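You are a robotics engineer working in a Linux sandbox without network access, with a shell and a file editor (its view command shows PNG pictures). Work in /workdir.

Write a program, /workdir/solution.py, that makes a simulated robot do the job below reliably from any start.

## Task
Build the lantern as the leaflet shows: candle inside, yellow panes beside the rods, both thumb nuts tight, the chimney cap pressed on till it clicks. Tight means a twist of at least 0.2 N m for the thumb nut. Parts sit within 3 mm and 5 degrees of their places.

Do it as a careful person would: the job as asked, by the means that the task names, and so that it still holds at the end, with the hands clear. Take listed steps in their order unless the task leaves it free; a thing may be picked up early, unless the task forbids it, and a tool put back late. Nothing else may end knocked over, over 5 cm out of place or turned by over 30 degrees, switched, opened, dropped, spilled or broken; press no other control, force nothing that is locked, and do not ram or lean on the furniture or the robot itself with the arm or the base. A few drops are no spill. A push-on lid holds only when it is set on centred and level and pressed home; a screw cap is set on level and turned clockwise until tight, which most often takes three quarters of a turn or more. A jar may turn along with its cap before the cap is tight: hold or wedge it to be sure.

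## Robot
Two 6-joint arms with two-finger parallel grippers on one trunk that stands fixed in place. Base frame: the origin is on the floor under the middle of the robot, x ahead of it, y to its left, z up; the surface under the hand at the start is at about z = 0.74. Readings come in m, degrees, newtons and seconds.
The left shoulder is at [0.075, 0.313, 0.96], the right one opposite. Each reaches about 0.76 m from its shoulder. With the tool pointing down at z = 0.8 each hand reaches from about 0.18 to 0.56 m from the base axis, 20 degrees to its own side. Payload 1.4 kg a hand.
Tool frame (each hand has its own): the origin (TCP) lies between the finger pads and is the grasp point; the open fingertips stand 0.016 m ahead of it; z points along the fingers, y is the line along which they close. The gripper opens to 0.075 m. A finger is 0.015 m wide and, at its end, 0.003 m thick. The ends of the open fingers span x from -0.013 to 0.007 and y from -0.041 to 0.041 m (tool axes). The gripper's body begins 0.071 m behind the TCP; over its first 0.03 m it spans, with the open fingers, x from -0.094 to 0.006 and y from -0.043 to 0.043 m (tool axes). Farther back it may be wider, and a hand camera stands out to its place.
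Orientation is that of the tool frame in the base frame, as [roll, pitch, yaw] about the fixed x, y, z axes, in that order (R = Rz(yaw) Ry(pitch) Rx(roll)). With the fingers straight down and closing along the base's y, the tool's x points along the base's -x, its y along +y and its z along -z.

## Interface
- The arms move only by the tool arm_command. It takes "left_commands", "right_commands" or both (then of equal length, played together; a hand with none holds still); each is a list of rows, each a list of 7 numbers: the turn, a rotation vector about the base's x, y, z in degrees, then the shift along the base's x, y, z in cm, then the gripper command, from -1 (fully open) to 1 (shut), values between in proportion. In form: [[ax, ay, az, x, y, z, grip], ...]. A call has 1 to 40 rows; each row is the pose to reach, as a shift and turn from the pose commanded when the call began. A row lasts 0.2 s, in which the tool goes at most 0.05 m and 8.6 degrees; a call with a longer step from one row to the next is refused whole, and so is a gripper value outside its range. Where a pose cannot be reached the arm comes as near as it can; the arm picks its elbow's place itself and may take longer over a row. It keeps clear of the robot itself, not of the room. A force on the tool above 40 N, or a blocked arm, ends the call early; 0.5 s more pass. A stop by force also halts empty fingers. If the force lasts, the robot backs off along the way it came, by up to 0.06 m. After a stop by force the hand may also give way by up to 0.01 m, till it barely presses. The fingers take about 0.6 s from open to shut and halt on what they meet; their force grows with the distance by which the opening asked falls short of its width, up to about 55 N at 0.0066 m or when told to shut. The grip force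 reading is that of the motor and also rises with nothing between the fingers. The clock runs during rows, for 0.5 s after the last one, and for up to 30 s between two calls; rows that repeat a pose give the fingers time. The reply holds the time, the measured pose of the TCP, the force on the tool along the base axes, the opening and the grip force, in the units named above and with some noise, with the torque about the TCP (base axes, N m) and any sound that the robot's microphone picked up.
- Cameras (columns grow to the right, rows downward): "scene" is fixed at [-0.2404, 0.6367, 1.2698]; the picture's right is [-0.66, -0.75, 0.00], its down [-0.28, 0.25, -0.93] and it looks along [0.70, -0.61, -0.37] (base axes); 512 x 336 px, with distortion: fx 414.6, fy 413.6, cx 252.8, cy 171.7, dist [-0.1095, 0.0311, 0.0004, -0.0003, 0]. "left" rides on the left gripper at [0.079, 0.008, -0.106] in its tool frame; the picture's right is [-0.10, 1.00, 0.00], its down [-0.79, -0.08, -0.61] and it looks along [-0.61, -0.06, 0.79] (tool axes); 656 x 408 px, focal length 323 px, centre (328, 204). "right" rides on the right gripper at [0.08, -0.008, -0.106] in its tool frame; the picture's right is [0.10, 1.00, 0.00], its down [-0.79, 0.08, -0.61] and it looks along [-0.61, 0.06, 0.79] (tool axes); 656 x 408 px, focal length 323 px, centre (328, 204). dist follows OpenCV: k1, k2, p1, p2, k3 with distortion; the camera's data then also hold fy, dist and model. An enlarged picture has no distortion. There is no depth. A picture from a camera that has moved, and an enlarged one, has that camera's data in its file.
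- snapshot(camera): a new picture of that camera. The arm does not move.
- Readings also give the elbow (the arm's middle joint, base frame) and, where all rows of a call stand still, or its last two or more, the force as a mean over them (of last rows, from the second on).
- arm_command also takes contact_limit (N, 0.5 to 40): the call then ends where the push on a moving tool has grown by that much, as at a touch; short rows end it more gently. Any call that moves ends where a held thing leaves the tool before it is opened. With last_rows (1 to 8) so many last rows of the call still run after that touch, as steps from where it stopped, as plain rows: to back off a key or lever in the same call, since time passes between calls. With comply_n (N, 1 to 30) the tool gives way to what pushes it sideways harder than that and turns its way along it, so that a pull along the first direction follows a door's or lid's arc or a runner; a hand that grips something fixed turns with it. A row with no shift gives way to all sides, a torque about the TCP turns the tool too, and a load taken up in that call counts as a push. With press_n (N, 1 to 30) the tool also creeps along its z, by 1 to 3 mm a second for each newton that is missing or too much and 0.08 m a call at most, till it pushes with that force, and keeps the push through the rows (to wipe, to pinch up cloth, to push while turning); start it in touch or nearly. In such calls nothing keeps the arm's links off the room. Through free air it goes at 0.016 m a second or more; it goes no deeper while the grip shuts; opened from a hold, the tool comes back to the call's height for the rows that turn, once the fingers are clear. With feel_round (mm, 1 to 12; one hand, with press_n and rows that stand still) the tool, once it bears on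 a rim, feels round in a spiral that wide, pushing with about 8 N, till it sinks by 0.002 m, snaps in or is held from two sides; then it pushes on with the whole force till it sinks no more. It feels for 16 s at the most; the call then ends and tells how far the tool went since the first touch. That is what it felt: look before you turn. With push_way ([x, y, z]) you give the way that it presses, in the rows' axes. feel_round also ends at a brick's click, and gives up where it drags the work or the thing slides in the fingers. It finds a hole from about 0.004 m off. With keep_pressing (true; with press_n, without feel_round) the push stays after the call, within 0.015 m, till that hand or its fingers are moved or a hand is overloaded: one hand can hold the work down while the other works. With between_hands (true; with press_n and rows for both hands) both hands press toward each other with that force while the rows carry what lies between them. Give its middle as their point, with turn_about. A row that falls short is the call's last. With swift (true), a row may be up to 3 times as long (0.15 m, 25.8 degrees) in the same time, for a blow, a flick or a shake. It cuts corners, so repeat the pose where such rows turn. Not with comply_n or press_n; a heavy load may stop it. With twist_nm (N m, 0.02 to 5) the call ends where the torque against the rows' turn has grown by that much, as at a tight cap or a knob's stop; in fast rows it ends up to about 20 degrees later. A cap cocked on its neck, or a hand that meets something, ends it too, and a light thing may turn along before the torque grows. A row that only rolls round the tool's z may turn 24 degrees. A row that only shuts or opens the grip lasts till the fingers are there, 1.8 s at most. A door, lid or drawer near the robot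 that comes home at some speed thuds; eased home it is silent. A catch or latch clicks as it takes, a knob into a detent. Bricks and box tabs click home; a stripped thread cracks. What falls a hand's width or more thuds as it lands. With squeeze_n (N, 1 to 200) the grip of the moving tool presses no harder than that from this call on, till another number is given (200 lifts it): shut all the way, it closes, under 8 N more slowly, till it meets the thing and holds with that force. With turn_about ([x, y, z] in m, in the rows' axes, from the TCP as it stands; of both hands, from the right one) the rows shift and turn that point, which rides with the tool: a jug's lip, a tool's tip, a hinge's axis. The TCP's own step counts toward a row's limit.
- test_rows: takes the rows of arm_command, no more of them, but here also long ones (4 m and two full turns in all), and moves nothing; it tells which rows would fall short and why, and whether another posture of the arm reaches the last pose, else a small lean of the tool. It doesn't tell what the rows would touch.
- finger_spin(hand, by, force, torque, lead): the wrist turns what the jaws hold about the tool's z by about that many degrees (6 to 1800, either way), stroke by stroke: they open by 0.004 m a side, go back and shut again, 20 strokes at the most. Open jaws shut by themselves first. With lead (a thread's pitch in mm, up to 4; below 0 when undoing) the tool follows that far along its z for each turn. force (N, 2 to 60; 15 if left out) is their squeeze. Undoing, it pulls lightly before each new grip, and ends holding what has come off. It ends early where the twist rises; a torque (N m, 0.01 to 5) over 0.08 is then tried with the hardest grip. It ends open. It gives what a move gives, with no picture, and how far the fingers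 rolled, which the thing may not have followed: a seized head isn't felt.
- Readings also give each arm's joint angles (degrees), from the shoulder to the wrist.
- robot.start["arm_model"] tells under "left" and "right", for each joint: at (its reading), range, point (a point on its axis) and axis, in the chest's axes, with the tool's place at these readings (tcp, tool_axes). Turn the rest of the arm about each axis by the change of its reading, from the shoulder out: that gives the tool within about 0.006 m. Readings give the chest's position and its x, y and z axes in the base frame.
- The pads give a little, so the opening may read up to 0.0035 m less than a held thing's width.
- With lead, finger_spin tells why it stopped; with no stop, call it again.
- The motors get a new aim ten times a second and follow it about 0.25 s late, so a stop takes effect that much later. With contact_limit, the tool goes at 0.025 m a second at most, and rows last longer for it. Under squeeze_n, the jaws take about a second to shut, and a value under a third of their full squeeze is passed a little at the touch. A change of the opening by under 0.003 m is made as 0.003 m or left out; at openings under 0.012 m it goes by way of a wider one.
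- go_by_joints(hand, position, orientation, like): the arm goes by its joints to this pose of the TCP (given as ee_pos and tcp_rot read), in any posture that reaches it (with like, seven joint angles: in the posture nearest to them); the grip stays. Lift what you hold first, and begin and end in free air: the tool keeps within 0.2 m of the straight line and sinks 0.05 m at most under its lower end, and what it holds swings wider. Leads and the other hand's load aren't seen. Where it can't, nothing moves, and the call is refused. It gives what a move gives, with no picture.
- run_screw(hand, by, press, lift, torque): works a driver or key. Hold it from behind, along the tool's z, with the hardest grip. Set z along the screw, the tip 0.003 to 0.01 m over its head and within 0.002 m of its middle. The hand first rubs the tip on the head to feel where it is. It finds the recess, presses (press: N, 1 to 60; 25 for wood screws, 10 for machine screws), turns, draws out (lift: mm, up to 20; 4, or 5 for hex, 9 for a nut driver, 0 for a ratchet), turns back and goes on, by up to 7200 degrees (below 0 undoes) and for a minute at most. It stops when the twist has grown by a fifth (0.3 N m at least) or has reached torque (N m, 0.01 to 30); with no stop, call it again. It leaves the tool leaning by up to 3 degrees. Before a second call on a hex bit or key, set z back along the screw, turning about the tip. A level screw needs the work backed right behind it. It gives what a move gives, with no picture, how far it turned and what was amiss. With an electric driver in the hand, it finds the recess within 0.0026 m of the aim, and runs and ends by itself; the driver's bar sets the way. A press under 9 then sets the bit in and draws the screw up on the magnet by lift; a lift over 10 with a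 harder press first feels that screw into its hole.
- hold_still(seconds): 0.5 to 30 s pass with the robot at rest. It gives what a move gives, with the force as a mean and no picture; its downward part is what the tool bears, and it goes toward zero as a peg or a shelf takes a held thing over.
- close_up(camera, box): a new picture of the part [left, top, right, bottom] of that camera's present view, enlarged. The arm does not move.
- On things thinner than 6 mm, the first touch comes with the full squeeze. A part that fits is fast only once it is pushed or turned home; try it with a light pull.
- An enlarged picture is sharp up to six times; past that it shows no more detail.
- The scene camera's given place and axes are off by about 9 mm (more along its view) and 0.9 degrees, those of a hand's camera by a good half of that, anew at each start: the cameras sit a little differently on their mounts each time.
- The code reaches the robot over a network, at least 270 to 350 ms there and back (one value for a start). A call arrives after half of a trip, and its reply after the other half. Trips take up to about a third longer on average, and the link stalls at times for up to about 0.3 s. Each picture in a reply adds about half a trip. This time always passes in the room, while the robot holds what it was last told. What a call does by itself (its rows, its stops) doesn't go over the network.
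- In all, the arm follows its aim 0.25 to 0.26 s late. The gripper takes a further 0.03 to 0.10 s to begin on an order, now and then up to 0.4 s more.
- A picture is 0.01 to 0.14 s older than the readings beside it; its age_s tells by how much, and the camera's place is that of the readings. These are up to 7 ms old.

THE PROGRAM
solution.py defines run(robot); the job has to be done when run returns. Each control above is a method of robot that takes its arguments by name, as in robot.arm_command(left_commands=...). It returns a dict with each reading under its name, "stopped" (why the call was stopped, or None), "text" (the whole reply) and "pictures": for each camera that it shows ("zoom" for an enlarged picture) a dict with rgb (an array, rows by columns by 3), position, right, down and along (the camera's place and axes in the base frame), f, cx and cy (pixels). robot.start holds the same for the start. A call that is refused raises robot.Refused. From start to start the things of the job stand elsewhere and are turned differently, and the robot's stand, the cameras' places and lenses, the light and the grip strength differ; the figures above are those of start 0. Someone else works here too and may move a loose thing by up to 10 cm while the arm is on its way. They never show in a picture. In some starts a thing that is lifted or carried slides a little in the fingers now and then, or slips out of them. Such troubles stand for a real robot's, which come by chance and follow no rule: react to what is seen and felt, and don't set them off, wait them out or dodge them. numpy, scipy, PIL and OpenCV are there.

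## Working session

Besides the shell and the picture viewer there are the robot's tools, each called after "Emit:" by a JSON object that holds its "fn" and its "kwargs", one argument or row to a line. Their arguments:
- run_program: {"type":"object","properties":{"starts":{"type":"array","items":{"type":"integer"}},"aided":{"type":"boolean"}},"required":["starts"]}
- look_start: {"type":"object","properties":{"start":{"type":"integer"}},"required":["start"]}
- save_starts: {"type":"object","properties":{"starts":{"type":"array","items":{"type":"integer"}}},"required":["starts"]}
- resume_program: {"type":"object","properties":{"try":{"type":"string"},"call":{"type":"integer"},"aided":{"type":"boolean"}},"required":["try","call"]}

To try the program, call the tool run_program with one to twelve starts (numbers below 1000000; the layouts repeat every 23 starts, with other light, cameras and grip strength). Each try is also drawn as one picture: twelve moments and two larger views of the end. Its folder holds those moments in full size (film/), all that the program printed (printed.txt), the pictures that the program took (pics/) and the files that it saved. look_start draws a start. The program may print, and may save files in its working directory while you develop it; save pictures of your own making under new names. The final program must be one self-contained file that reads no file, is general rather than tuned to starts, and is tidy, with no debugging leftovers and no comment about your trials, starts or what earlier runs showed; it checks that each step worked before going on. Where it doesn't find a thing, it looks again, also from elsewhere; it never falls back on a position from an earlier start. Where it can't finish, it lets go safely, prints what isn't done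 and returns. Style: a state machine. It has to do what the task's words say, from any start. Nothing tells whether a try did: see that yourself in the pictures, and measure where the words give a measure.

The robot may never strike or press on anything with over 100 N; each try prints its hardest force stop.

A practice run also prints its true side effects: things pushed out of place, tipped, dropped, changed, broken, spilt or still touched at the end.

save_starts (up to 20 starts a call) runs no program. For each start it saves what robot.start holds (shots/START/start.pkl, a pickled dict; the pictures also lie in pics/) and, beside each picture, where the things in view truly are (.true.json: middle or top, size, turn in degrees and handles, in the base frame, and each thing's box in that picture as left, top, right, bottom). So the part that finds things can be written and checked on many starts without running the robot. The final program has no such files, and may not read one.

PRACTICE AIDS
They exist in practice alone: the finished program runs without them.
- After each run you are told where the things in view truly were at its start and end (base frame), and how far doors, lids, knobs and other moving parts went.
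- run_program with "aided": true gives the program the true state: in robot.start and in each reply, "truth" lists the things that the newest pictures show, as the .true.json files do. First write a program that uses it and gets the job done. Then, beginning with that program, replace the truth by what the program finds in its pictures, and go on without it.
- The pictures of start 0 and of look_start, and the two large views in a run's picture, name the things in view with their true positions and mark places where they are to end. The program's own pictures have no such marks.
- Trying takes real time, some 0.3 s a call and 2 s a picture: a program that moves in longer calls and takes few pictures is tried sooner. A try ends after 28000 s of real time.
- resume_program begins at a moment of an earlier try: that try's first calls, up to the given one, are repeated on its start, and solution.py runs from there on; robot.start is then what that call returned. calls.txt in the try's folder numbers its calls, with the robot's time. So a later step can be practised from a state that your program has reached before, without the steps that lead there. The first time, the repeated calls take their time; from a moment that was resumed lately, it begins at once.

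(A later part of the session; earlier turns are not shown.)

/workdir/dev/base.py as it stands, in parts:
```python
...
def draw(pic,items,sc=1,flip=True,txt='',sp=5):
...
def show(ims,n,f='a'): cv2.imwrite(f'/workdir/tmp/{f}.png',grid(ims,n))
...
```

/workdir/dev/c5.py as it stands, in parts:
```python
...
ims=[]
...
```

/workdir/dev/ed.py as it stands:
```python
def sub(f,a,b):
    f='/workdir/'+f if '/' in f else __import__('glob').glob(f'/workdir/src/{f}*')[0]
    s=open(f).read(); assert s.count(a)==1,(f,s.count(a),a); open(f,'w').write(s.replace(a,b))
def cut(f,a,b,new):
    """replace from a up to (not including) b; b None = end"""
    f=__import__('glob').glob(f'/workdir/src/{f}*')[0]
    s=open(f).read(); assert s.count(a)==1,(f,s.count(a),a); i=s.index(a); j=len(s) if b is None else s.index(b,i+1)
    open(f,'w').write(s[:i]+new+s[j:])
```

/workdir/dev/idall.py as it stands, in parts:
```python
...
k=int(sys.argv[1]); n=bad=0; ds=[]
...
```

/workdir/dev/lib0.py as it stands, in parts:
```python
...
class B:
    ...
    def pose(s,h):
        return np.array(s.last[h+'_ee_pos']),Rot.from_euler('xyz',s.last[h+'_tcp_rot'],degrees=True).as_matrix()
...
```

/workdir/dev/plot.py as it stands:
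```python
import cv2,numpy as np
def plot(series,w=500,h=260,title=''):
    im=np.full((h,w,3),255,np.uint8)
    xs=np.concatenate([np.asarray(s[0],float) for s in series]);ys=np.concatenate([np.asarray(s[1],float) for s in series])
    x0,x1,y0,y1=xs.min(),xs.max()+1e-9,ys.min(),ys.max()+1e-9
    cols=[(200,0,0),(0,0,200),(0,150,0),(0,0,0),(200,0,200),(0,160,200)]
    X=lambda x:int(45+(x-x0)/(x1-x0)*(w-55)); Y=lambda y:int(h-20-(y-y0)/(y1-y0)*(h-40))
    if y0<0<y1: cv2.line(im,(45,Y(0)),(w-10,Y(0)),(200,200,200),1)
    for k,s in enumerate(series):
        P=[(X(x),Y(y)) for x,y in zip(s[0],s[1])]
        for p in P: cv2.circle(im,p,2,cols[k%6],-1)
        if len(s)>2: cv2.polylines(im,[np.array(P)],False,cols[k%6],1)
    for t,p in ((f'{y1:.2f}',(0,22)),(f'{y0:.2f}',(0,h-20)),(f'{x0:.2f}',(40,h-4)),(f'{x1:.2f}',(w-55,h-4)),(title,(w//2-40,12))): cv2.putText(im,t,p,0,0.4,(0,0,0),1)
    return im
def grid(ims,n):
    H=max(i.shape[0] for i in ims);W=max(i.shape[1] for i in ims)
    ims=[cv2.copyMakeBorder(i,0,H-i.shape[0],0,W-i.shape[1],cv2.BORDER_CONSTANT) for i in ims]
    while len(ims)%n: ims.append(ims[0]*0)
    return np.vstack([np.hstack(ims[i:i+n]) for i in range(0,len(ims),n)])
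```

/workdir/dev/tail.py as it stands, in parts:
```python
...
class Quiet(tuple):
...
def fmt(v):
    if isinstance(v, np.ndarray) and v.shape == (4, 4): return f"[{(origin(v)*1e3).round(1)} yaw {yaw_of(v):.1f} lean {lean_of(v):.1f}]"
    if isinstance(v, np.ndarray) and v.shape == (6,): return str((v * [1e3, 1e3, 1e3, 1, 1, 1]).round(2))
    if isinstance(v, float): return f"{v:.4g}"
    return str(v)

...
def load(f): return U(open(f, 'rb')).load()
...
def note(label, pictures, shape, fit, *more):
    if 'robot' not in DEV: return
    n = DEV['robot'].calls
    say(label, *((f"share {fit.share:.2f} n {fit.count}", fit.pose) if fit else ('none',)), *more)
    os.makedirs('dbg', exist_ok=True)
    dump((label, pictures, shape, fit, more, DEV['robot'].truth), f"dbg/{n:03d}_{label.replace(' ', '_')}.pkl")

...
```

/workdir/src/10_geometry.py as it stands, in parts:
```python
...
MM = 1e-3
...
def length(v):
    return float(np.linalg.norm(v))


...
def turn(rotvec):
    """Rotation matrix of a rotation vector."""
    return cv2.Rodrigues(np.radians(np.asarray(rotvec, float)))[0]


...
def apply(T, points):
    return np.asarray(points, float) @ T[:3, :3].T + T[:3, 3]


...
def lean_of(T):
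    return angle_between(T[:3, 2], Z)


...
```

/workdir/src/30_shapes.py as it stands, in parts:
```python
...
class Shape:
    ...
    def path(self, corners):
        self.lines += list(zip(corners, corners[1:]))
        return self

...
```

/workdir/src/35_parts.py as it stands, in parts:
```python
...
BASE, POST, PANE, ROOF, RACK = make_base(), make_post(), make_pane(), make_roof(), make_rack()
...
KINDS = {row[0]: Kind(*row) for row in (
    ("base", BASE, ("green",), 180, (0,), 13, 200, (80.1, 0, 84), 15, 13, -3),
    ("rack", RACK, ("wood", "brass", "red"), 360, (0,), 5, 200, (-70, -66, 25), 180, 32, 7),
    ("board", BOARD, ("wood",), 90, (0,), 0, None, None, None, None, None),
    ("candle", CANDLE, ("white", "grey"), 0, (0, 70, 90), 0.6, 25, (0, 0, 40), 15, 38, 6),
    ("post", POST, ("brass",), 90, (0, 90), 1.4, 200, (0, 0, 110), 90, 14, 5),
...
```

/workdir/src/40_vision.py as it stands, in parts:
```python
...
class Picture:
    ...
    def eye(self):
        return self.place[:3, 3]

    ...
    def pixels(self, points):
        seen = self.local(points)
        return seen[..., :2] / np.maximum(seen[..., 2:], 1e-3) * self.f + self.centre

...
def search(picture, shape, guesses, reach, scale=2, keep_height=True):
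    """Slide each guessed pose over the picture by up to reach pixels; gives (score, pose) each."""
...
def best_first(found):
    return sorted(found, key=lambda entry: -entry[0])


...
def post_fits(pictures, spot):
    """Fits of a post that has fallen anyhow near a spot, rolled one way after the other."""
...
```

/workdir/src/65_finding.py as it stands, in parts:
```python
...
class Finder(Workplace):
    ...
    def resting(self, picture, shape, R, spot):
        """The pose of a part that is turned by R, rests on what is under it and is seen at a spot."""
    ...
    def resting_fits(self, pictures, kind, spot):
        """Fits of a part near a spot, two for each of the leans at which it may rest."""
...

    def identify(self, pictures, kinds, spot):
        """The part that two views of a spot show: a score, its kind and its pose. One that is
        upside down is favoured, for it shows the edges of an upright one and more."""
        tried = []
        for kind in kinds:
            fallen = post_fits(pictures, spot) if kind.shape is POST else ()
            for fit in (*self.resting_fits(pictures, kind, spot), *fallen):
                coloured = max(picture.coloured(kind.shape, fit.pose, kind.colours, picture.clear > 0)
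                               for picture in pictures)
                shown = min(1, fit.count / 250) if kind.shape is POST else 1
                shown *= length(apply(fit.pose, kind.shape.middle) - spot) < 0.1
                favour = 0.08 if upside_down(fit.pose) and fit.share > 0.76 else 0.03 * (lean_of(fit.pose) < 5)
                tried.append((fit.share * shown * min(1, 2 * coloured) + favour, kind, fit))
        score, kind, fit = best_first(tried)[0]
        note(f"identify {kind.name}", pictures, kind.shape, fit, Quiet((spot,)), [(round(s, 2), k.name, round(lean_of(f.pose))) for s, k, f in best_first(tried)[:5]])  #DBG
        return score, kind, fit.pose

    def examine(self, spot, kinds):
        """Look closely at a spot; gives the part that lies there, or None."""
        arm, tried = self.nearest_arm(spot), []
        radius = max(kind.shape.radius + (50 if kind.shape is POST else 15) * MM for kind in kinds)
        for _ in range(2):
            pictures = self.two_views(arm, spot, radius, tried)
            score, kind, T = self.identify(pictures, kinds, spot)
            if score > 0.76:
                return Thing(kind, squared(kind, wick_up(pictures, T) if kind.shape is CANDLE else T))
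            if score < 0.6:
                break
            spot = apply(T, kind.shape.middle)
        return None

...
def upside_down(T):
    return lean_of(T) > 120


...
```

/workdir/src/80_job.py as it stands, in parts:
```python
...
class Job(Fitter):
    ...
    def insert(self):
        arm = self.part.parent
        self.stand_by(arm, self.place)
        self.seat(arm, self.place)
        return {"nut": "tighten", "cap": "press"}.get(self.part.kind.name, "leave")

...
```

```bash
cd /workdir; for s in 2 3; do echo "== $s"; sed -n '/TRIAL/,$p' runs/049_start$s/trace.txt | grep -av "candidates\|anchor" | cut -c1-230; done
```

```text
== 2
73 t153/165/17 ===== TRIAL cap:side
75 t162 refresh cap share 0.92 n 153 [[ 502.4 -414.1  740.9] yaw 0.0 lean 0.5] [ 0.04  0.85  0.21  0.6  -0.29  0.  ]
76 t166 at grasp [-0.38  0.04  0.01  0.09 -0.07  0.16]
78 t168 shut 0.0328 [-0.07  0.52 -0.27 -0.08  0.02  0.09]
84 t185 PUT cap [[ 336.7 -289.   756.9] yaw 8.6 lean 85.0]
88 t194 identify cap share 0.97 n 408 [[ 342.5 -260.7  767.1] yaw 180.0 lean 179.9]  [(1.05, 'cap', 180), (0.77, 'cap', 0), (0.57, 'cap', 18), (0.54, 'cap', 19), (0.52, 'cap', 84)]
88 t194 found cap [[ 342.5 -260.7  767.1] yaw 180.0 lean 179.9]
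88 t194 BELIEF cap [[ 342.5 -260.7  767.1] yaw 180.0 lean 179.9]
90 t194 TRUTH now cap [([0.334, -0.261, 0.752], 180)]
92 t203 refresh cap share 1.00 n 154 [[ 341.2 -261.   765.9] yaw 180.0 lean 179.9] [ 1.3  -0.23  1.22  0.1   0.04  0.  ]
93 t207 at grasp [-0.37 -0.21 -0.72 -0.2  -0.15 -0.1 ]
95 t210 shut 0.0328 [-0.03 -0.29 -0.58 -0.11  0.05 -0.09]
96 t213 TROUBLE stopped in row 5 (right hand): the held thing left the tool; the commanded pose is now the measured one
103 t224 identify cap share 0.96 n 394 [[ 339.9 -261.6  767.9] yaw -180.0 lean 179.8]  [(1.04, 'cap', 180), (0.86, 'cap', 2), (0.83, 'cap', 1), (0.64, 'cap', 175), (0.62, 'cap', 9)]
103 t224 found cap [[ 339.9 -261.6  767.9] yaw -180.0 lean 179.8]
103 t224 BELIEF cap [[ 339.9 -261.6  767.9] yaw -180.0 lean 179.8]
105 t224 TRUTH now cap [([0.331, -0.263, 0.752], 180)]
107 t233 refresh cap share 1.00 n 152 [[ 338.4 -262.7  765.9] yaw 180.0 lean 179.7] [ 1.56 -1.18  2.03  0.13 -0.03  0.01]
108 t238 at grasp [-0.1  -0.54 -0.35 -0.08 -0.1   0.06]
110 t241 shut 0.0324 [-0.5  -0.4   0.36 -0.18 -0.1   0.06]
114 t261 refresh cap share 1.00 n 76 [[419.   50.3 996.7] yaw 11.9 lean 90.2] [ 0.17  1.05  1.02 -0.04  0.05 -0.03]
115 t266 at grasp [ 0.02  0.66 -0.95  0.19  0.03  0.19]
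117 t269 shut 0.0328 [ 0.9   1.   -0.2  -0.    0.09 -0.6 ]
127 t295 BELIEF cap [[430.5  10.1 740. ] yaw 90.0 lean 0.0]
129 t295 TRUTH now cap [([0.422, 0.004, 0.752], 0)]
132 t307 refresh cap share 0.97 n 113 [[427.9   7.4 739.7] yaw 89.9 lean 0.0] [-2.72  2.61 -0.26  0.    0.03 -0.14]
132 t307 RESTORED cap 2
132 t307/329/23 ===== TRIAL nut:flip
134 t318 at grasp [-0.57 -0.67 -0.06  0.04 -0.15  0.1 ]
136 t321 shut 0.0234 [ 0.05 -0.01 -0.7  -0.05 -0.16  0.1 ]
141 t347 at grasp [-0.26 -0.49 -0.73  0.02 -0.05 -0.05]
143 t350 shut 0.0234 [-0.01  1.24 -0.59 -0.19  0.03 -0.35]
155 t379 TRUTH flipped nut [([0.501, -0.243, 0.757], 0), ([0.297, 0.336, 0.747], 180)]
159 t389 identify nut share 0.90 n 312 [[298.8 338.2 755.3] yaw 180.0 lean 179.9]  [(0.98, 'nut', 180), (0.91, 'nut', 0), (0.57, 'nut', 14), (0.56, 'nut', 26), (0.55, 'nut', 52)]
159 t389 found nut [[298.8 338.2 755.3] yaw 180.0 lean 179.9]
159 t389 BELIEF nut [[298.8 338.2 755.3] yaw 180.0 lean 179.9]
161 t389 TRUTH now nut [([0.501, -0.243, 0.757], 0), ([0.297, 0.336, 0.747], 180)]
163 t399 refresh nut share 0.81 n 172 [[297.5 337.7 755.8] yaw -180.0 lean 179.8] [ 1.28 -0.47 -0.57  0.28  0.13 -0.05]
164 t403 at grasp [-0.33  0.86  0.23  0.1  -0.11 -0.21]
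166 t406 shut 0.0242 [-0.65  0.15 -0.29  0.11 -0.2  -0.04]
172 t429 refresh nut share 0.95 n 82 [[ 419.5  -48.2 1002.4] yaw -12.4 lean 88.7] [-1.39  1.53 -0.38 -1.45 -0.26  0.01]
173 t434 at grasp [-0.93 -0.16 -0.04 -0.02 -0.19  0.17]
175 t436 shut 0.0234 [-0.12 -0.79 -0.43  0.16  0.02  0.17]
185 t464 BELIEF nut [[ 299.  -270.3  740. ] yaw -90.0 lean 0.0]
187 t464 TRUTH now nut [([0.501, -0.243, 0.757], 0), ([0.291, -0.27, 0.747], 0)]
189 t469 refresh nut share 0.89 n 131 [[ 299.8 -268.9  740.1] yaw -90.0 lean 0.1] [-1.33  0.74  0.13  0.1   0.03  0.04]
189 t469 RESTORED nut 1
189 t469/530/29 ===== TRIAL cap:side
191 t478 refresh cap share 0.88 n 154 [[427.7   6.6 739.8] yaw 89.8 lean 0.4] [-0.83  0.13  0.07  0.08 -0.47 -0.04]
192 t483 at grasp [ 0.63  0.31 -0.11  0.03  0.06 -0.29]
194 t486 shut 0.0328 [ 0.03 -0.2  -0.14  0.16 -0.02 -0.09]
201 t508 PUT cap [[ 368.1 -285.4  756.9] yaw -120.0 lean 85.0]
205 t517 identify cap share 0.97 n 466 [[ 356.7 -317.9  766.7] yaw -120.0 lean 159.8]  [(1.05, 'cap', 160), (0.5, 'cap', 23), (0.47, 'cap', 89), (0.43, 'cap', 91), (0.41, 'cap', 161)]
205 t517 found cap [[ 356.7 -317.9  766.7] yaw -118.7 lean 159.8]
205 t517 BELIEF cap [[ 356.7 -317.9  766.7] yaw -118.7 lean 159.8]
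207 t517 TRUTH now cap [([0.349, -0.315, 0.752], 160)]
209 t526 refresh cap share 0.99 n 154 [[ 354.9 -319.3  765.5] yaw -118.8 lean 159.8] [ 2.41  0.93  0.39 -0.03  0.01  0.1 ]
210 t530 at grasp [-0.92 -0.42 -1.6   0.13 -0.28 -0.17]
212 t533 shut 0.0324 [ 0.4   0.19  0.12 -0.11  0.09 -0.06]
216 t552 refresh cap share 1.00 n 88 [[417.9  51.  999.3] yaw 12.3 lean 90.2] [ 0.82  1.08  1.48 -0.69 -0.05 -0.05]
217 t557 at grasp [ 0.62  1.38 -0.47 -0.25  0.2  -0.23]
219 t560 shut 0.0328 [ 0.59  0.64 -0.09  0.14 -0.15 -0.13]
229 t586 BELIEF cap [[430.1   9.9 740. ] yaw 90.0 lean 0.0]
231 t586 TRUTH now cap [([0.422, 0.005, 0.752], 0)]
234 t599 refresh cap share 0.99 n 115 [[427.    8.9 739.7] yaw 89.9 lean 0.0] [-1.03  3.02 -0.3  -0.02  0.   -0.07]
234 t599 RESTORED cap 1
234 t599/699/35 ===== TRIAL nut:flip
236 t609 at grasp [-0.03 -0.16 -0.23  0.07 -0.13 -0.06]
238 t612 shut 0.0246 [-0.14 -0.06 -0.4   0.01 -0.14 -0.15]
240 t618 TROUBLE in set-up stopped in row 8 (right hand): the held thing left the tool; the commanded pose is now the measured one
247 t629 identify nut share 0.87 n 255 [[ 388.8 -150.1  737.4] yaw -0.0 lean 0.1]  [(0.9, 'nut', 0), (0.58, 'nut', 180), (0.49, 'nut', 53), (0.44, 'nut', 50), (0.43, 'nut', 26)]
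247 t629 found nut [[ 388.8 -150.1  737.4] yaw -0.0 lean 0.1]
247 t629 BELIEF nut [[ 388.8 -150.1  737.4] yaw -0.0 lean 0.1]
249 t629 TRUTH now nut [([0.501, -0.243, 0.757], 0), ([0.381, -0.152, 0.747], 180)]
251 t634 refresh nut share 0.85 n 131 [[ 387.6 -149.3  736.5] yaw 0.0 lean 0.2] [-1.22  0.74 -0.91  0.06  0.15  0.01]
251 t634 RESTORED nut 0
251 t634 END
== 3
73 t152/152/13 ===== TRIAL cap:side
75 t161 refresh cap share 0.94 n 147 [[ 496.5 -341.7  741.4] yaw -0.1 lean 0.8] [-0.2   0.62  1.65  0.67 -0.17 -0.12]
76 t166 at grasp [ 0.2   1.18  0.21 -0.24  0.06  0.14]
78 t168 shut 0.0331 [ 0.37  0.06  0.65  0.05 -0.04  0.13]
85 t189 PUT cap [[ 391.8 -336.3  756.9] yaw -177.1 lean 85.0]
89 t198 identify cap share 0.97 n 410 [[ 390.8 -366.5  764.5] yaw -180.0 lean 179.8]  [(1.05, 'cap', 180), (0.82, 'cap', 1), (0.55, 'cap', 83), (0.52, 'cap', 83), (0.48, 'cap', 24)]
89 t198 found cap [[ 390.8 -366.5  764.5] yaw -180.0 lean 179.8]
89 t198 BELIEF cap [[ 390.8 -366.5  764.5] yaw -180.0 lean 179.8]
91 t198 TRUTH now cap [([0.385, -0.367, 0.752], 180)]
94 t211 refresh cap share 1.00 n 163 [[ 390.  -368.1  764.9] yaw 179.9 lean 179.8] [ 0.81 -1.62 -0.38  0.05  0.05  0.07]
95 t216 at grasp [-0.33 -0.13 -0.28  0.01  0.08 -0.18]
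97 t219 shut 0.0327 [ 0.24 -0.26 -0.28 -0.09  0.08 -0.17]
102 t239 refresh cap share 1.00 n 76 [[ 422.2   51.  1000.5] yaw -167.7 lean 89.6] [-1.66 -1.84 -0.07 -0.31  0.23  0.03]
103 t244 at grasp [-0.16 -0.67  0.47  0.08 -0.11 -0.13]
105 t247 shut 0.0327 [ 0.13 -0.18 -0.05 -0.01 -0.04  0.27]
115 t275 BELIEF cap [[427.8  11.  740. ] yaw 90.0 lean 0.0]
117 t275 TRUTH now cap [([0.418, 0.017, 0.752], 0)]
120 t288 refresh cap share 0.96 n 113 [[425.5  16.3 740.6] yaw 90.2 lean 0.1] [ 5.29  2.33  0.6  -0.09 -0.04  0.2 ]
120 t288 RESTORED cap 1
120 t288/330/18 ===== TRIAL nut:flip
122 t300 at grasp [ 0.19  0.15  0.34  0.17 -0.    0.11]
124 t303 shut 0.0251 [-0.15 -0.06 -0.05  0.08 -0.    0.1 ]
129 t327 at grasp [ 0.53  1.36  0.03 -0.14 -0.03  0.11]
131 t330 shut 0.0247 [ 0.41 -0.72 -0.51  0.15  0.1  -0.2 ]
143 t358 TRUTH flipped nut [([0.292, 0.34, 0.747], 180), ([0.476, -0.232, 0.757], 0)]
147 t370 identify nut share 0.87 n 310 [[297.8 341.1 755.1] yaw -180.0 lean 179.8]  [(0.95, 'nut', 180), (0.86, 'nut', 0), (0.53, 'nut', 23), (0.52, 'nut', 24), (0.48, 'nut', 53)]
147 t370 found nut [[297.8 341.1 755.1] yaw -180.0 lean 179.8]
147 t370 BELIEF nut [[297.8 341.1 755.1] yaw -180.0 lean 179.8]
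149 t370 TRUTH now nut [([0.292, 0.34, 0.747], 180), ([0.476, -0.232, 0.757], 0)]
151 t380 refresh nut share 0.82 n 159 [[296.9 340.9 754.6] yaw 180.0 lean 179.9] [ 0.88 -0.22  0.44 -0.04  0.06  0.02]
152 t384 at grasp [ 0.7   0.12  0.63 -0.13  0.02 -0.13]
154 t387 shut 0.0243 [-0.03 -0.31  0.39 -0.03 -0.07  0.03]
159 t410 refresh nut share 0.96 n 82 [[419.2 -48.3 999.4] yaw -11.7 lean 89.6] [-1.37 -0.5   0.22 -0.47  0.    0.01]
160 t414 at grasp [ 0.24  0.49  0.52 -0.16 -0.01 -0.12]
162 t417 shut 0.0236 [-0.45  0.29 -0.46 -0.15 -0.01 -0.12]
172 t442 BELIEF nut [[ 298.4 -269.9  740. ] yaw -90.0 lean 0.0]
174 t442 TRUTH now nut [([0.29, -0.27, 0.747], 0), ([0.476, -0.232, 0.757], 0)]
176 t448 refresh nut share 0.92 n 110 [[ 296.7 -269.6  739.6] yaw -90.1 lean 0.1] [-0.33 -1.62 -0.39 -0.03  0.12 -0.05]
176 t448 RESTORED nut 1
176 t448/501/24 ===== TRIAL cap:side
178 t457 refresh cap share 0.83 n 149 [[425.5  15.9 740.6] yaw 90.2 lean 0.4] [-0.38 -0.05 -0.04  0.08 -0.34 -0.01]
179 t461 at grasp [-0.63  1.05  0.75 -0.02 -0.13 -0.1 ]
181 t464 shut 0.0327 [-0.38  0.86  0.64 -0.02 -0.03 -0.1 ]
187 t481 PUT cap [[ 397.9 -297.2  756.9] yaw 162.0 lean 85.0]
191 t490 identify cap share 0.95 n 313 [[ 403.7 -299.7  758.1] yaw 90.2 lean 89.7]  [(0.95, 'cap', 90), (0.51, 'cap', 45), (0.42, 'cap', 40), (0.41, 'cap', 21), (0.4, 'cap', 15)]
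191 t490 found cap [[ 403.7 -299.7  758.1] yaw 90.3 lean 89.7]
191 t490 BELIEF cap [[ 403.7 -299.7  758.1] yaw 90.3 lean 89.7]
193 t490 TRUTH now cap [([0.397, -0.287, 0.757], 90)]
195 t503 refresh cap share 0.84 n 130 [[ 403.3 -300.9  757.7] yaw 95.9 lean 89.6] [ 0.42  0.42 -1.26  0.07 -0.15  0.04]
196 t508 at grasp [-0.85  0.11 -1.07  0.37 -0.25  0.1 ]
198 t510 shut 0.0331 [ 0.37  0.15 -0.63 -0.2   0.   -0.26]
205 t531 BELIEF cap [[ 298.4 -340.5  740. ] yaw -90.0 lean 0.0]
207 t531 TRUTH now cap [([0.293, -0.337, 0.752], 0)]
209 t536 refresh cap share 0.89 n 96 [[ 299.4 -337.8  740.1] yaw -89.9 lean 0.1] [-2.62  0.96  0.12  0.1   0.04  0.06]
209 t536 RESTORED cap 1
209 t536/605/30 ===== TRIAL nut:flip
211 t548 at grasp [ 0.34 -0.31  0.51  0.05 -0.01  0.21]
213 t552 shut 0.0247 [ 0.53 -0.5   0.73  0.   -0.01  0.3 ]
217 t574 at grasp [ 0.22  0.87  0.34 -0.3  -0.06 -0.36]
219 t577 shut 0.0236 [-0.49  0.28  0.31 -0.01 -0.13 -0.07]
232 t606 TRUTH flipped nut [([0.42, 0.014, 0.748], 179), ([0.476, -0.232, 0.757], 0)]
236 t614 identify nut share 0.93 n 363 [[428.   13.1 754.8] yaw -180.0 lean 180.0]  [(1.01, 'nut', 180), (0.87, 'nut', 0), (0.49, 'nut', 39), (0.49, 'nut', 31), (0.42, 'nut', 84)]
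236 t614 found nut [[428.   13.1 754.8] yaw -180.0 lean 180.0]
236 t614 BELIEF nut [[428.   13.1 754.8] yaw -180.0 lean 180.0]
238 t614 TRUTH now nut [([0.42, 0.014, 0.748], 179), ([0.476, -0.232, 0.757], 0)]
240 t620 refresh nut share 0.96 n 192 [[427.4  11.9 754.8] yaw 180.0 lean 179.9] [ 0.6  -1.12  0.03  0.1   0.11  0.05]
241 t625 at grasp [-0.24 -0.6  -0.69  0.05  0.06 -0.17]
243 t628 shut 0.0232 [-1.14 -0.33 -0.36 -0.08 -0.16 -0.09]
248 t648 refresh nut share 0.93 n 89 [[416.5 -47.3 999.5] yaw 167.4 lean 89.9] [ 3.25  1.28 -2.5  -0.19  0.62 -0.04]
249 t652 at grasp [ 0.3  -0.44 -0.07  0.08  0.18 -0.18]
251 t655 shut 0.0236 [-0.67  0.32  0.27 -0.13  0.02  0.14]
261 t686 BELIEF nut [[ 238.3 -220.6  740. ] yaw 120.0 lean 0.0]
263 t686 TRUTH now nut [([0.232, -0.221, 0.747], 0), ([0.476, -0.232, 0.757], 0)]
265 t691 refresh nut share 0.95 n 109 [[ 238.2 -221.2  739.7] yaw 120.0 lean 0.0] [-0.44  0.42 -0.31  0.01  0.04 -0.01]
265 t691 RESTORED nut 1
265 t691 END
```

```bash
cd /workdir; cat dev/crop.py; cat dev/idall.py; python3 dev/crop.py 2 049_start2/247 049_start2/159
```

```text
"""crop.py ncols RUN/NNN ... : crops round the spot of saved identify fits (plain)"""
from base import *
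ims=[]
for a in sys.argv[2:]:
    r,n=a.split('/')
    f=glob.glob(f'/workdir/runs/{r}/dbg/{int(n):03d}_*.pkl')[0]
    label,ps,shape,fit,more,tr=load(f)
    for p in ps:
        c=apply(fit.pose,shape.middle); u=p.pixels(c); h=int(0.032*p.f/length(c-p.eye))
        im=cv2.getRectSubPix(p.rgb[:,:,::-1].copy(),(2*h,2*h),(float(u[0]),float(u[1])))
        im=cv2.resize(im,(240,240),interpolation=cv2.INTER_CUBIC)[::-1,::-1].copy()
        cv2.putText(im,a[4:],(3,14),0,0.45,(0,255,255),1); ims.append(im)
show(ims,int(sys.argv[1]))
from base import *
k=int(sys.argv[1]); n=bad=0; ds=[]
for f in sorted(glob.glob('/workdir/runs/0[34]*/dbg/*_identify_[nc]*.pkl'))[k::2]:
    r=f.split('/')[3]; c=int(os.path.basename(f).split('_')[0])
    if r<'033': continue
    try:
        cks=sorted(int(os.path.basename(g)[:-4]) for g in glob.glob(f'/workdir/runs/{r}/ck/*.pkl'))
        job=load(f'/workdir/runs/{r}/ck/{min([x for x in cks if x>=c] or [cks[-1]])}.pkl')
        label,pics,shape,fit,more,tr=load(f); spot=more[0][0]
    except Exception as e: continue
    old=more[1][0]; kinds=[KINDS['candle']] if 'candle' in label else [KINDS['nut'],KINDS['cap']]
    s,kind,T=job.identify(pics,kinds,spot); n+=1
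    if old[0]>0.76: ds.append(s-old[0])
    if (s>0.76)!=(old[0]>0.76) or s>0.76 and (kind.name!=old[1] or abs(lean_of(T)-old[2])>4): print(r,c,'old',round(float(old[0]),2),old[1:],'new',round(float(s),2),kind.name,round(lean_of(T)),flush=True)
print(n,'cases; score change',np.percentile(ds,[0,5,50,95,100]))
```

View /workdir/tmp/a.png

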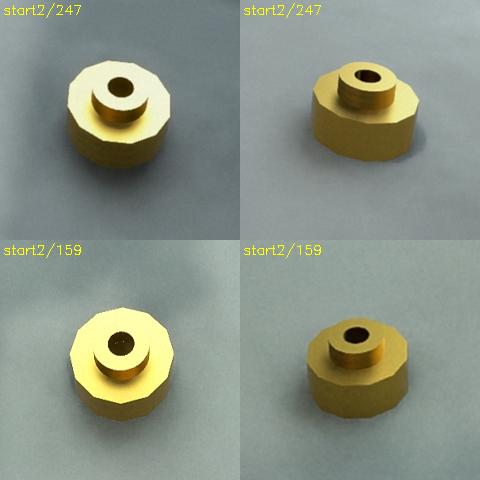

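```bash
cd /workdir; cat src/40_vision*
```

```text
# ---------------------------------------------------------------- pictures

LINEAR = ((np.arange(256) / 255) ** 2.2).astype(np.float32)
EDGE_FLOOR = 0.025
DIRECTIONS = 8
PAD = 64

Blocker = namedtuple("Blocker", "shape pose margin")
Fit = namedtuple("Fit", "pose info share count")


class Picture:
    """A picture of a hand camera; place is the camera's pose and slack how far that may be off."""

    def __init__(self, data, place, slack=1.5 * MM):
        self.rgb = np.ascontiguousarray(np.asarray(data["rgb"])[:, :, :3])
        self.f = float(data["f"])
        self.centre = vec(data["cx"] - 0.5, data["cy"] - 0.5)
        self.size = vec(*self.rgb.shape[1::-1])
        self.place, self.slack, self.blockers = place, slack, []
        self.clear = np.ones(self.rgb.shape[:2], np.uint8)
        self.fields = {}
        r, g, b = cv2.split(cv2.GaussianBlur(cv2.LUT(self.rgb, LINEAR), (0, 0), 0.8))
        self.tones = cv2.merge([(r + g + b) / 3, 1.2 * (r - g), 0.7 * ((r + g) / 2 - b)])
        self.brightness = cv2.GaussianBlur(self.tones[:, :, 0], (0, 0), 1.0) + 0.02

    @property
    def eye(self):
        return self.place[:3, 3]

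    def local(self, points):
        return (np.asarray(points, float) - self.eye) @ self.place[:3, :3]

    def pixels(self, points):
        seen = self.local(points)
        return seen[..., :2] / np.maximum(seen[..., 2:], 1e-3) * self.f + self.centre

    def rays(self, pixels):
        flat = (np.asarray(pixels, float) - self.centre) / self.f
        return np.concatenate([flat, np.ones_like(flat[..., :1])], axis=-1) @ self.place[:3, :3].T

    def at_height(self, pixels, z):
        rays = self.rays(pixels)
        return self.eye + rays * (z - self.eye[2]) / np.minimum(rays[..., 2:], -1e-3)

    def outline(self, shape, T):
        """The pixels that a shape covers."""
        mask = np.zeros_like(self.clear)
        for corners, _ in shape.solids:
            pixels = self.pixels(apply(T, corners)).clip(-2e4, 2e4)
            cv2.fillConvexPoly(mask, cv2.convexHull(pixels.round().astype(np.int32)), 1)
        return mask

    def mask_out(self, shape, T, margin):
        gap = cv2.distanceTransform(1 - self.outline(shape, T), cv2.DIST_L2, 3)
        self.clear[gap < margin] = 0

    def shows(self, pixels):
        inside = ((pixels > 3) & (pixels < self.size - 4)).all(-1)
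        u, v = np.where(inside[:, None], pixels, 0).round().astype(int).T
        return inside & (self.clear[v, u] > 0)

    def edges_near(self, pixels, normals, reach, keep=3):
        """Offsets and strengths of the strongest edges along each normal."""
        pitch = max(0.5, reach / 24)
        offsets = np.arange(-reach - pitch, reach + 1.5 * pitch, pitch)
        along = normals[:, None, ::-1] * (1, -1)
        line = pixels[:, None] + normals[:, None] * offsets[:, None]
        profile = sum(sample(self.tones, line + k * along) for k in (-1.5, 0, 1.5)) / 3
        change = np.linalg.norm(np.gradient(profile, pitch, axis=1), axis=2)
        before, here, after = change[:, :-2], change[:, 1:-1], change[:, 2:]
        strength = here / sample(self.brightness, line[:, 1:-1])
        peak = (here > before) & (here >= after) & (strength > EDGE_FLOOR)
        peak &= strength > 0.2 * strength.max(1, keepdims=True)
        bend = np.minimum(before - 2 * here + after, -1e-9)
        place = offsets[1:-1] + 0.5 * pitch * (before - after) / bend
        best = np.argsort(-strength * peak, axis=1)[:, :keep]
        return (np.take_along_axis(np.where(peak, place, 1e6), best, 1),
                np.take_along_axis(strength, best, 1))

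    @cached_property
    def colours(self):
        """A mask for each material's colour."""
        r, g, b = cv2.split(np.log(cv2.GaussianBlur(self.rgb, (0, 0), 0.8).astype(np.float32) + 6))
        red, yellow = r - g + 0.03, g - b - 0.02
        brass = (yellow - np.maximum(red, 0) > 0.25) & (red > -0.2)
        grey = (np.abs(red - 0.02) < 0.17) & (np.abs(yellow - 0.05) < 0.17)
        weight = (grey & (self.clear > 0)).astype(np.float32)
        window = (int(self.f / 4),) * 2
        table = cv2.blur(g * weight, window) / (cv2.blur(weight, window) + 1e-6)
        return {"green": (red < -0.17) & (yellow > 0.03),
                "brass": brass,
                "wood": (red > 0.14) & (yellow > 0.12) & ~brass & (red - yellow < 0.2),
                "red": (red > 0.4) & (red - yellow > 0.3),
                "grey": grey,
                "white": grey & (g > table + 0.14)}

    def redness(self, points):
        colours = sample(self.rgb, self.pixels(points)[None])[0] + 6.0
        return float(np.median(np.log(colours[:, 0] / colours[:, 1])))

    def unclaimed(self, but=None):
        """The pixels that neither the fingers nor any known thing, but for one shape, may cover."""
        outlines = (self.outline(other.shape, other.pose) for other in self.blockers if other.shape is not but)
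        return cv2.dilate(sum(outlines, 1 - self.clear), np.ones((9, 9), np.uint8)) == 0

    def coloured(self, shape, T, colours, within):
        """The share of a shape's pixels within a mask that have one of the colours."""
        inside = (self.outline(shape, T) > 0) & within
        fitting = np.any([self.colours[colour][inside] for colour in colours], axis=0)
        return fitting.sum() / (inside.sum() + 10)

    @cached_property
    def edges(self):
        """Strength (0 to 1) and direction of the edge at each pixel."""
        gx = cv2.Sobel(self.tones, cv2.CV_32F, 1, 0, scale=1 / 8)
        gy = cv2.Sobel(self.tones, cv2.CV_32F, 0, 1, scale=1 / 8)
        xx, yy, xy = (np.einsum("ijk,ijk->ij", a, b) for a, b in ((gx, gx), (gy, gy), (gx, gy)))
        strength = np.sqrt(xx + yy) / self.brightness
        strength = np.clip((strength - EDGE_FLOOR) / (3 * EDGE_FLOOR), 0, 1) * self.clear
        return strength, np.arctan2(2 * xy, xx - yy)

    def field(self, scale):
        """For each direction a shrunken map that is high on its edges and zero on average."""
        if scale not in self.fields:
            strength, doubled = self.edges
            maps = []
            for k in range(DIRECTIONS):
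                m = strength * np.clip(3 * np.cos(doubled - 2 * np.pi * k / DIRECTIONS) - 1.6, 0, 1)
                if scale > 1:
                    m = cv2.dilate(m, np.ones((scale, scale), np.uint8))
                    m = cv2.resize(m, None, fx=1 / scale, fy=1 / scale, interpolation=cv2.INTER_AREA)
                m = cv2.GaussianBlur(m, (0, 0), 0.7) - 0.7 * cv2.blur(m, (11, 11))
                maps.append(np.pad(m, 2 * PAD))
            self.fields[scale] = np.array(maps, np.float32)
        return self.fields[scale]


def sample(image, pixels):
    return cv2.remap(image, pixels.astype(np.float32), None, cv2.INTER_LINEAR,
                     borderMode=cv2.BORDER_REPLICATE)


def hidden(eye, points, blockers):
    """Which of the points something hides."""
    covered = np.zeros(len(points), bool)
    for other in blockers:
        back = inverse(other.pose)
        covered |= other.shape.hides(apply(back, eye), apply(back, points), other.margin)
    return covered


def facing_edges(picture, shape, T, spacing=6.0):
    """Points and directions (in the shape's frame) of the edges that nothing hides."""
    eye = apply(inverse(T), picture.eye)
    points, ways = shape.samples(eye, spacing * length(shape.middle - eye) / picture.f)
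    beyond = points + (points - eye) * (shape.smooth & (points[:, 2:] > 0))
    keep = ~shape.hides(eye, beyond, -0.12 * MM) & (picture.local(apply(T, points))[:, 2] > 0.02)
    keep &= np.abs((ways * unit(points - eye)).sum(1)) < 0.985
    points, ways = points[keep], ways[keep]
    keep = ~hidden(picture.eye, apply(T, points), picture.blockers)
    return points[keep], ways[keep]


def edge_pixels(picture, T, points, ways):
    pixels = picture.pixels(apply(T, points))
    along = unit(picture.pixels(apply(T, points + 1e-4 * ways)) - pixels + 1e-12)
    return pixels, along[:, ::-1] * (1, -1)


def search(picture, shape, guesses, reach, scale=2, keep_height=True):
    """Slide each guessed pose over the picture by up to reach pixels; gives (score, pose) each."""
    span = int(np.clip(reach / scale, 1, PAD))
    windows = sliding_window_view(picture.field(scale), (2 * span + 1,) * 2, axis=(1, 2))
    found = []
    for T in guesses:
        points, ways = facing_edges(picture, shape, T, spacing=3.0 * scale)
        pixels, normals = edge_pixels(picture, T, points, ways)
        near = ((pixels > -span * scale) & (pixels < picture.size + (span - 2) * scale)).all(1)
        if near.sum() < 8:
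            found.append((0.0, T))
            continue
        u, v = ((pixels[near] + 0.5) / scale + 2 * PAD - span).astype(int).T
        k = np.round(np.arctan2(*normals[near].T[::-1]) / np.pi * DIRECTIONS).astype(int)
        scores = windows[k % DIRECTIONS, v, u].sum(0) / len(points)
        row, column = np.unravel_index(scores.argmax(), scores.shape)
        middle = apply(T, shape.middle)
        pixel = picture.pixels(middle) + (vec(column, row) - span) * scale
        if keep_height:
            moved = shifted(T, picture.at_height(pixel, middle[2]) - middle)
        else:
            moved = turned(T, swing(middle - picture.eye, picture.rays(pixel)), picture.eye)
        found.append((float(scores.max()), moved))
    return found


def best_first(found):
    return sorted(found, key=lambda entry: -entry[0])


class EdgeMatch:
    """A shape's edge points paired with the edges that one picture shows near them."""

    def __init__(self, picture, shape, T, reach):
        points, ways = facing_edges(picture, shape, T)
        pixels, normals = edge_pixels(picture, T, points, ways)
        shown = picture.shows(pixels)
        self.picture, self.points, self.normals = picture, points[shown], normals[shown]
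        self.targets = self.strengths = np.zeros((0, 1))
        if shown.any():
            offsets, self.strengths = picture.edges_near(pixels[shown], self.normals, reach)
            self.targets = (pixels * normals).sum(1)[shown, None] + offsets

    def misses(self, T):
        """For each point the distance to the nearest edge, and how clear that edge is."""
        here = (self.picture.pixels(apply(T, self.points)) * self.normals).sum(1)
        gaps = self.targets - here[:, None]
        nearest = np.arange(len(gaps)), np.abs(gaps).argmin(1)
        return gaps[nearest], np.minimum(self.strengths[nearest] / (3 * EDGE_FLOOR), 1)

    def hits(self, T):
        misses, clarity = self.misses(T)
        return clarity * np.clip(2 - np.abs(misses), 0, 1)

    def rates(self, T):
        """Pixels that each point moves along its normal for a unit step of the pose."""
        seen = self.picture.local(apply(T, self.points))
        inward = -(self.normals * seen[:, :2]).sum(1) / seen[:, 2]
        push = np.column_stack([self.normals, inward]) * self.picture.f / seen[:, 2:]
        push = push @ self.picture.place[:3, :3].T @ T[:3, :3]
        return np.hstack([push, np.radians(np.cross(self.points, push))])

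    def equations(self, T, width):
        rates, (misses, clarity) = self.rates(T), self.misses(T)
        weights = clarity / (1 + (misses / width) ** 2) ** 2 / max(width, 1.5) ** 2
        return rates.T @ (rates * weights[:, None]), rates.T @ (weights * misses)


def firmness(picture, shape, T):
    """How firmly a picture binds a pose, given its camera's slack and the doubt in its depth."""
    sight = apply(inverse(T), picture.eye) - shape.middle
    doubt = spread(picture.slack, 0.1 + 100 * picture.slack)
    doubt[:3, :3] += np.outer(sight, sight) * (0.12 * MM / shape.radius) ** 2
    return np.linalg.inv(doubt)


def fit_edges(pictures, shape, T, doubt, starts=None, reaches=(10, 5, 3)):
    """Refine the pose T, whose covariance is doubt, so that the shape's edges meet those in the
    pictures; starts may tell for each picture about where it shows the shape."""
    prior, stiffness = T, np.linalg.inv(doubt)
    firm = [firmness(picture, shape, T) for picture in pictures]
    slips = [step_between(T, start) for start in starts or [T] * len(pictures)]
    for reach in reaches:
        matches = [EdgeMatch(picture, shape, nudged(T, slip), reach)
                   for picture, slip in zip(pictures, slips)]
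        for width in np.geomspace(reach * 0.7, max(0.7, reach * 0.2), 5):
            info, pull, parts = np.zeros((6, 6)), stiffness @ step_between(T, prior), []
            for match, slip, C in zip(matches, slips, firm):
                H, b = match.equations(nudged(T, slip), width)
                give, b = np.linalg.inv(H + C), b + H @ slip
                info, pull = info + C @ give @ H, pull + C @ give @ b
                parts.append((give @ b, give @ H))
            step = np.linalg.solve(info + stiffness, pull)
            T, slips = nudged(T, step), [a - B @ step for a, B in parts]
    hits = np.concatenate([m.hits(nudged(T, slip)) for m, slip in zip(matches, slips)])
    return Fit(T, info, float(hits.sum() / max(len(hits), 1)), len(hits))


def locate(picture, shape, T, doubt, enough=0.88, rounds=3):
    """The best fit of a shape near the pose T, starting from many poses within the doubt."""
    best = fit_edges([picture], shape, T, doubt, reaches=(10, 6, 4, 3))
    steps = np.random.default_rng(0).standard_normal((rounds, 24, 6)) @ np.linalg.cholesky(doubt).T
    middle = apply(T, shape.middle)
    scatter = picture.pixels([apply(nudged(T, step), shape.middle) for step in steps[0]])
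    reach = np.clip(3.2 * (scatter - picture.pixels(middle)).std(0).max(), 8, 150)
    scale = int(np.clip(shape.radius * picture.f / length(middle - picture.eye) / 40, 1, 4))
    for number, batch in enumerate(steps):
        if best.share > enough:
            break
        centre = best.pose if number % 2 else T
        guesses = [nudged(centre, step * (0.5 if number % 2 else 1.3)) for step in batch]
        aim = apply(centre, shape.middle) - picture.eye
        guesses = [turned(G, swing(apply(G, shape.middle) - picture.eye, aim), picture.eye)
                   for G in [centre, *guesses]]
        for _, start in best_first(search(picture, shape, guesses, reach, scale, False))[:3]:
            fit = fit_edges([picture], shape, T, doubt, [start], (3 * scale + 2, 2 * scale + 2, 4, 3))
            best = max(best, fit, key=lambda f: merit(f, T, doubt))
    return best


def lengthwise(pictures, shape, T):
    """The pose T of a long shape, slid along its z axis to where its ends fit best too."""
    def share(P):
        hits = np.concatenate([EdgeMatch(picture, shape, P, 3).hits(P) for picture in pictures])
        return hits.sum() / (len(hits) + 1)
    return max((T @ pose(Z * z * MM) for z in np.arange(-24, 25, 1.5)), key=share)


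def merit(fit, T, doubt):
    """A fit's share, less a little if it is far from what was expected or rests on few edges."""
    step = step_between(T, fit.pose)
    return fit.share - 0.002 * step @ np.linalg.solve(doubt, step) - 3 / (fit.count + 3)


def post_axis(pictures, spot):
    """The middle and direction with which a post near a spot covers the most unclaimed brass."""
    gains, chance, half = [], np.random.default_rng(0), POST.extent[2]
    for picture in pictures:
        gain = np.where(picture.colours["brass"], 1, -0.5) * picture.unclaimed(RACK)
        gain = cv2.GaussianBlur(gain.astype(np.float32), (0, 0), 4 * MM * picture.f / length(spot - picture.eye))
        gains.append(np.pad(gain[1:-1, 1:-1], 1))
    axes = np.tile([spot, 0 * Z], (20000, 1, 1))
    for size in np.geomspace(1, 0.01, 12):
        axes += chance.normal(size=axes.shape) * size * [[0.8 * half], [1]]
        axes[:, 1] = unit(axes[:, 1])
        axes[:, 0, 2] = np.maximum(axes[:, 0, 2], TABLE + half * np.abs(axes[:, 1, 2]))
        points, covered = axes[:, :1] + axes[:, 1:] * np.linspace(-half, half, 21)[:, None], 1
        for picture, gain in zip(pictures, gains):
            across = np.linalg.norm(np.cross(axes[:, 1], unit(spot - picture.eye)), axis=1)
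            covered *= 1 + across * sample(gain, picture.pixels(points)).mean(1)
        axes = axes[np.argsort(-covered)[:len(axes) // 20]].repeat(20, axis=0)
    return axes[0]


def post_fits(pictures, spot):
    """Fits of a post that has fallen anyhow near a spot, rolled one way after the other."""
    middle, way = post_axis(pictures, spot)
    doubt = spread(4 * MM, vec(1.5, 1.5, 5))
    for roll in range(0, 90, 15):
        R = swing(Z, way * np.sign(way[2])) @ turn(Z * (heading(way) + roll))
        T = pose(middle - R @ POST.middle, R)
        starts = [lengthwise([picture], POST, locate(picture, POST, T, doubt, 0.8).pose) for picture in pictures]
        fit = fit_edges(pictures, POST, T, doubt, starts, (4, 3, 3))
        yield fit
        if fit.share > 0.9 and fit.count > 250:
            break
```

```bash
cd /workdir/dev; cat > t1.py <<'E'
from base import *
job=load(sorted(glob.glob('/workdir/runs/049_start2/ck/*.pkl'),key=lambda f:int(os.path.basename(f)[:-4]))[-1])
label,pics,shape,fit,more,tr=load(glob.glob('/workdir/runs/049_start2/dbg/247_*')[0]); spot=more[0][0]; print(spot)
kind=KINDS['nut']; ims=[]
for p in pics:
    G=job.resting(p,shape,turn(Y*180),spot); ppm=p.f/length(spot-p.eye); scale=int(np.clip(shape.radius*ppm/20,2,4))
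    (s,T),=search(p,shape,[G],0.025*ppm,scale); print(fmt(G),fmt(T),s,scale,ppm,p.f)
    (s0,T0),=search(p,shape,[job.resting(p,shape,np.eye(3),spot)],0.025*ppm,scale); print(fmt(T0),s0)
    im=draw(p,[(shape,T)],1,False); u=p.pixels(apply(fit.pose,shape.middle)).astype(int); ims.append(im[max(u[1]-150,0):u[1]+150,max(u[0]-150,0):u[0]+150])
for f in job.resting_fits(pics,kind,spot): print(fmt(f.pose),round(f.share,2))
show(ims,2)
E
python3 t1.py
```

```text
[ 0.3632 -0.1464  0.7475]
[[ 363.2 -146.4  755.1] yaw 180.0 lean 180.0] [[ 391.1 -148.1  755.1] yaw 180.0 lean 180.0] 0.33099365234375 3 4647.998069609453 1130.7
[[ 388.2 -149.7  740. ] yaw 0.0 lean 0.0] 0.29104453325271606
[[ 363.2 -146.4  755.1] yaw 180.0 lean 180.0] [[ 384.8 -146.   755.1] yaw 180.0 lean 180.0] 0.11851529777050018 3 4651.020990965747 1130.7
[[ 385.9 -151.9  740. ] yaw 0.0 lean 0.0] 0.11424198746681213
[[ 388.8 -150.1  737.4] yaw -0.0 lean 0.1] 0.87
[[ 389.  -152.3  741.3] yaw 179.9 lean 26.3] 0.43
[[ 385.9 -149.8  741.7] yaw -120.0 lean 24.8] 0.4
[[ 386.3 -143.4  741.4] yaw -75.1 lean 49.9] 0.44
[[ 388.5 -143.5  742.3] yaw -90.0 lean 52.7] 0.49
[[ 378.4 -156.   748.4] yaw -151.6 lean 93.0] 0.4
[[ 391.  -156.8  752. ] yaw 162.4 lean 89.4] 0.34
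[[ 386.  -149.1  757.3] yaw -180.0 lean 179.5] 0.58
```

View /workdir/tmp/a.png

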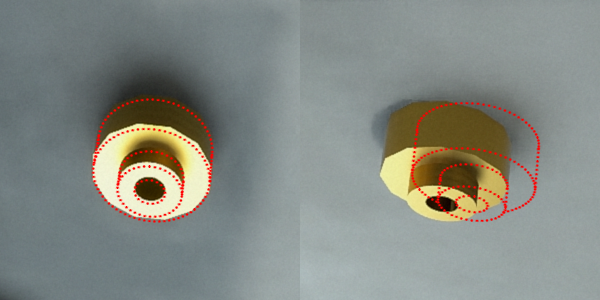

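```bash
cd /workdir; python3 - <<'E'
import sys; sys.path.insert(0,'/workdir/dev')
from ed import *
cut('65','    def identify(self, pictures, kinds, spot):','    def examine(self','''    def readings(self, pictures, kinds, spot):
        """What two views may show near a spot: a score, a kind and a fit each. A part that is
        upside down is favoured, for it shows the edges of an upright one and more."""
        for kind in kinds:
            fallen = post_fits(pictures, spot) if kind.shape is POST else ()
            for fit in (*self.resting_fits(pictures, kind, spot), *fallen):
                coloured = max(picture.coloured(kind.shape, fit.pose, kind.colours, picture.clear > 0)
                               for picture in pictures)
                shown = min(1, fit.count / 250) if kind.shape is POST else 1
                shown *= length(apply(fit.pose, kind.shape.middle) - spot) < 0.1
                favour = 0.08 if upside_down(fit.pose) and fit.share > 0.76 else 0.03 * (lean_of(fit.pose) < 5)
                yield fit.share * shown * min(1, 2 * coloured) + favour, kind, fit

    def identify(self, pictures, kinds, spot):
        """The part that two views of a spot show: a score, its kind and its pose."""
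        tried = best_first(self.readings(pictures, kinds, spot))
        score, kind, fit = tried[0]
        middle = apply(fit.pose, kind.shape.middle)
        if score > 0.4 and length(middle - spot) > max(10 * MM, kind.shape.radius / 2):
            tried = best_first([*tried, *self.readings(pictures, kinds, middle)])
        score, kind, fit = tried[0]
        note(f"identify {kind.name}", pictures, kind.shape, fit, Quiet((spot,)), [(round(s, 2), k.name, round(lean_of(f.pose))) for s, k, f in tried[:5]])  #DBG
        return score, kind, fit.pose

''')
E
cd dev; (python3 idall.py 0 > ../tmp/f1.txt &  python3 idall.py 1 > ../tmp/f2.txt; wait); cat ../tmp/f1.txt ../tmp/f2.txt
```

```text
034_start159 50 old 0.54 ('candle', 63) new 0.93 candle 63
046_start214 132 old 0.57 ('candle', 89) new 0.93 candle 90
047_start251 50 old 0.67 ('candle', 63) new 0.97 candle 63
048_start232 146 old 0.63 ('cap', 34) new 1.04 cap 160
048_start232 158 old 0.51 ('cap', 91) new 1.03 cap 160
048_start232 174 old 0.57 ('cap', 35) new 1.05 cap 160
048_start232 190 old 0.52 ('cap', 18) new 1.04 cap 160
048_start232 200 old 0.68 ('cap', 20) new 1.04 cap 160
048_start232 218 old 0.61 ('cap', 82) new 1.04 cap 160
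048_start232 232 old 0.64 ('cap', 31) new 1.02 cap 160
048_start232 250 old 0.65 ('cap', 36) new 1.04 cap 160
048_start232 262 old 0.62 ('cap', 33) new 1.03 cap 160
048_start232 298 old 0.32 ('cap', 88) new 1.01 cap 1
048_start232 322 old 0.7 ('cap', 1) new 0.93 cap 0
048_start235 189 old 0.49 ('cap', 179) new 1.03 cap 160
048_start235 221 old 0.58 ('cap', 89) new 1.07 cap 160
048_start235 251 old 0.5 ('cap', 92) new 1.07 cap 160
048_start235 263 old 0.54 ('cap', 88) new 1.06 cap 160
048_start235 293 old 0.54 ('cap', 35) new 1.05 cap 160
048_start235 323 old 0.51 ('cap', 93) new 1.05 cap 160
048_start235 335 old 0.5 ('cap', 88) new 1.06 cap 160
048_start235 365 old 0.54 ('cap', 88) new 1.06 cap 160
048_start235 395 old 0.47 ('cap', 180) new 1.01 cap 160
048_start235 407 old 0.55 ('cap', 18) new 1.06 cap 160
048_start235 437 old 0.48 ('cap', 93) new 1.06 cap 160
048_start235 467 old 0.45 ('cap', 91) new 1.07 cap 160
048_start235 479 old 0.54 ('cap', 0) new 1.06 cap 160
189 cases; score change [-0.0345 -0.0099  0.0009  0.0924  0.1567]
033_start136 46 old 0.47 ('candle', 63) new 0.9 candle 63
034_start159 56 old 0.76 ('candle', 63) new 0.98 candle 63
036_start138 38 old 0.55 ('cap', 20) new 0.9 cap 21
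047_start242 482 old 0.46 ('nut', 180) new 0.94 nut 180
047_start242 508 old 0.85 ('nut', 0) new 0.94 nut 180
048_start232 150 old 0.72 ('cap', 25) new 1.03 cap 160
048_start232 164 old 0.58 ('cap', 33) new 1.03 cap 160
048_start232 182 old 0.52 ('cap', 77) new 1.05 cap 160
048_start232 196 old 0.6 ('cap', 34) new 1.04 cap 160
048_start232 214 old 0.62 ('cap', 29) new 1.04 cap 160
048_start232 226 old 0.59 ('cap', 19) new 1.01 cap 159
048_start232 236 old 0.58 ('cap', 25) new 1.02 cap 160
048_start232 254 old 0.54 ('cap', 85) new 1.01 cap 160
048_start232 266 old 0.79 ('cap', 20) new 1.04 cap 160
048_start232 353 old 0.87 ('nut', 0) new 0.97 nut 180
048_start235 161 old 0.6 ('cap', 179) new 1.05 cap 180
048_start235 183 old 0.44 ('cap', 180) new 1.04 cap 160
048_start235 195 old 0.5 ('cap', 1) new 1.04 cap 160
048_start235 215 old 0.55 ('cap', 93) new 1.04 cap 160
048_start235 227 old 0.47 ('cap', 93) new 1.06 cap 160
048_start235 257 old 0.48 ('cap', 35) new 1.06 cap 160
048_start235 287 old 0.47 ('cap', 98) new 1.04 cap 160
048_start235 299 old 0.54 ('cap', 92) new 1.06 cap 160
048_start235 329 old 0.52 ('cap', 36) new 1.04 cap 160
048_start235 359 old 0.49 ('cap', 88) new 1.07 cap 160
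048_start235 371 old 0.58 ('cap', 19) new 1.06 cap 160
048_start235 401 old 0.44 ('cap', 36) new 1.03 cap 160
048_start235 431 old 0.5 ('cap', 98) new 1.06 cap 160
048_start235 443 old 0.56 ('cap', 91) new 1.07 cap 160
048_start235 473 old 0.58 ('cap', 180) new 1.05 cap 160
049_start2 247 old 0.9 ('nut', 0) new 1.0 nut 180
190 cases; score change [-0.046  -0.0067  0.0023  0.0995  0.2506]
```

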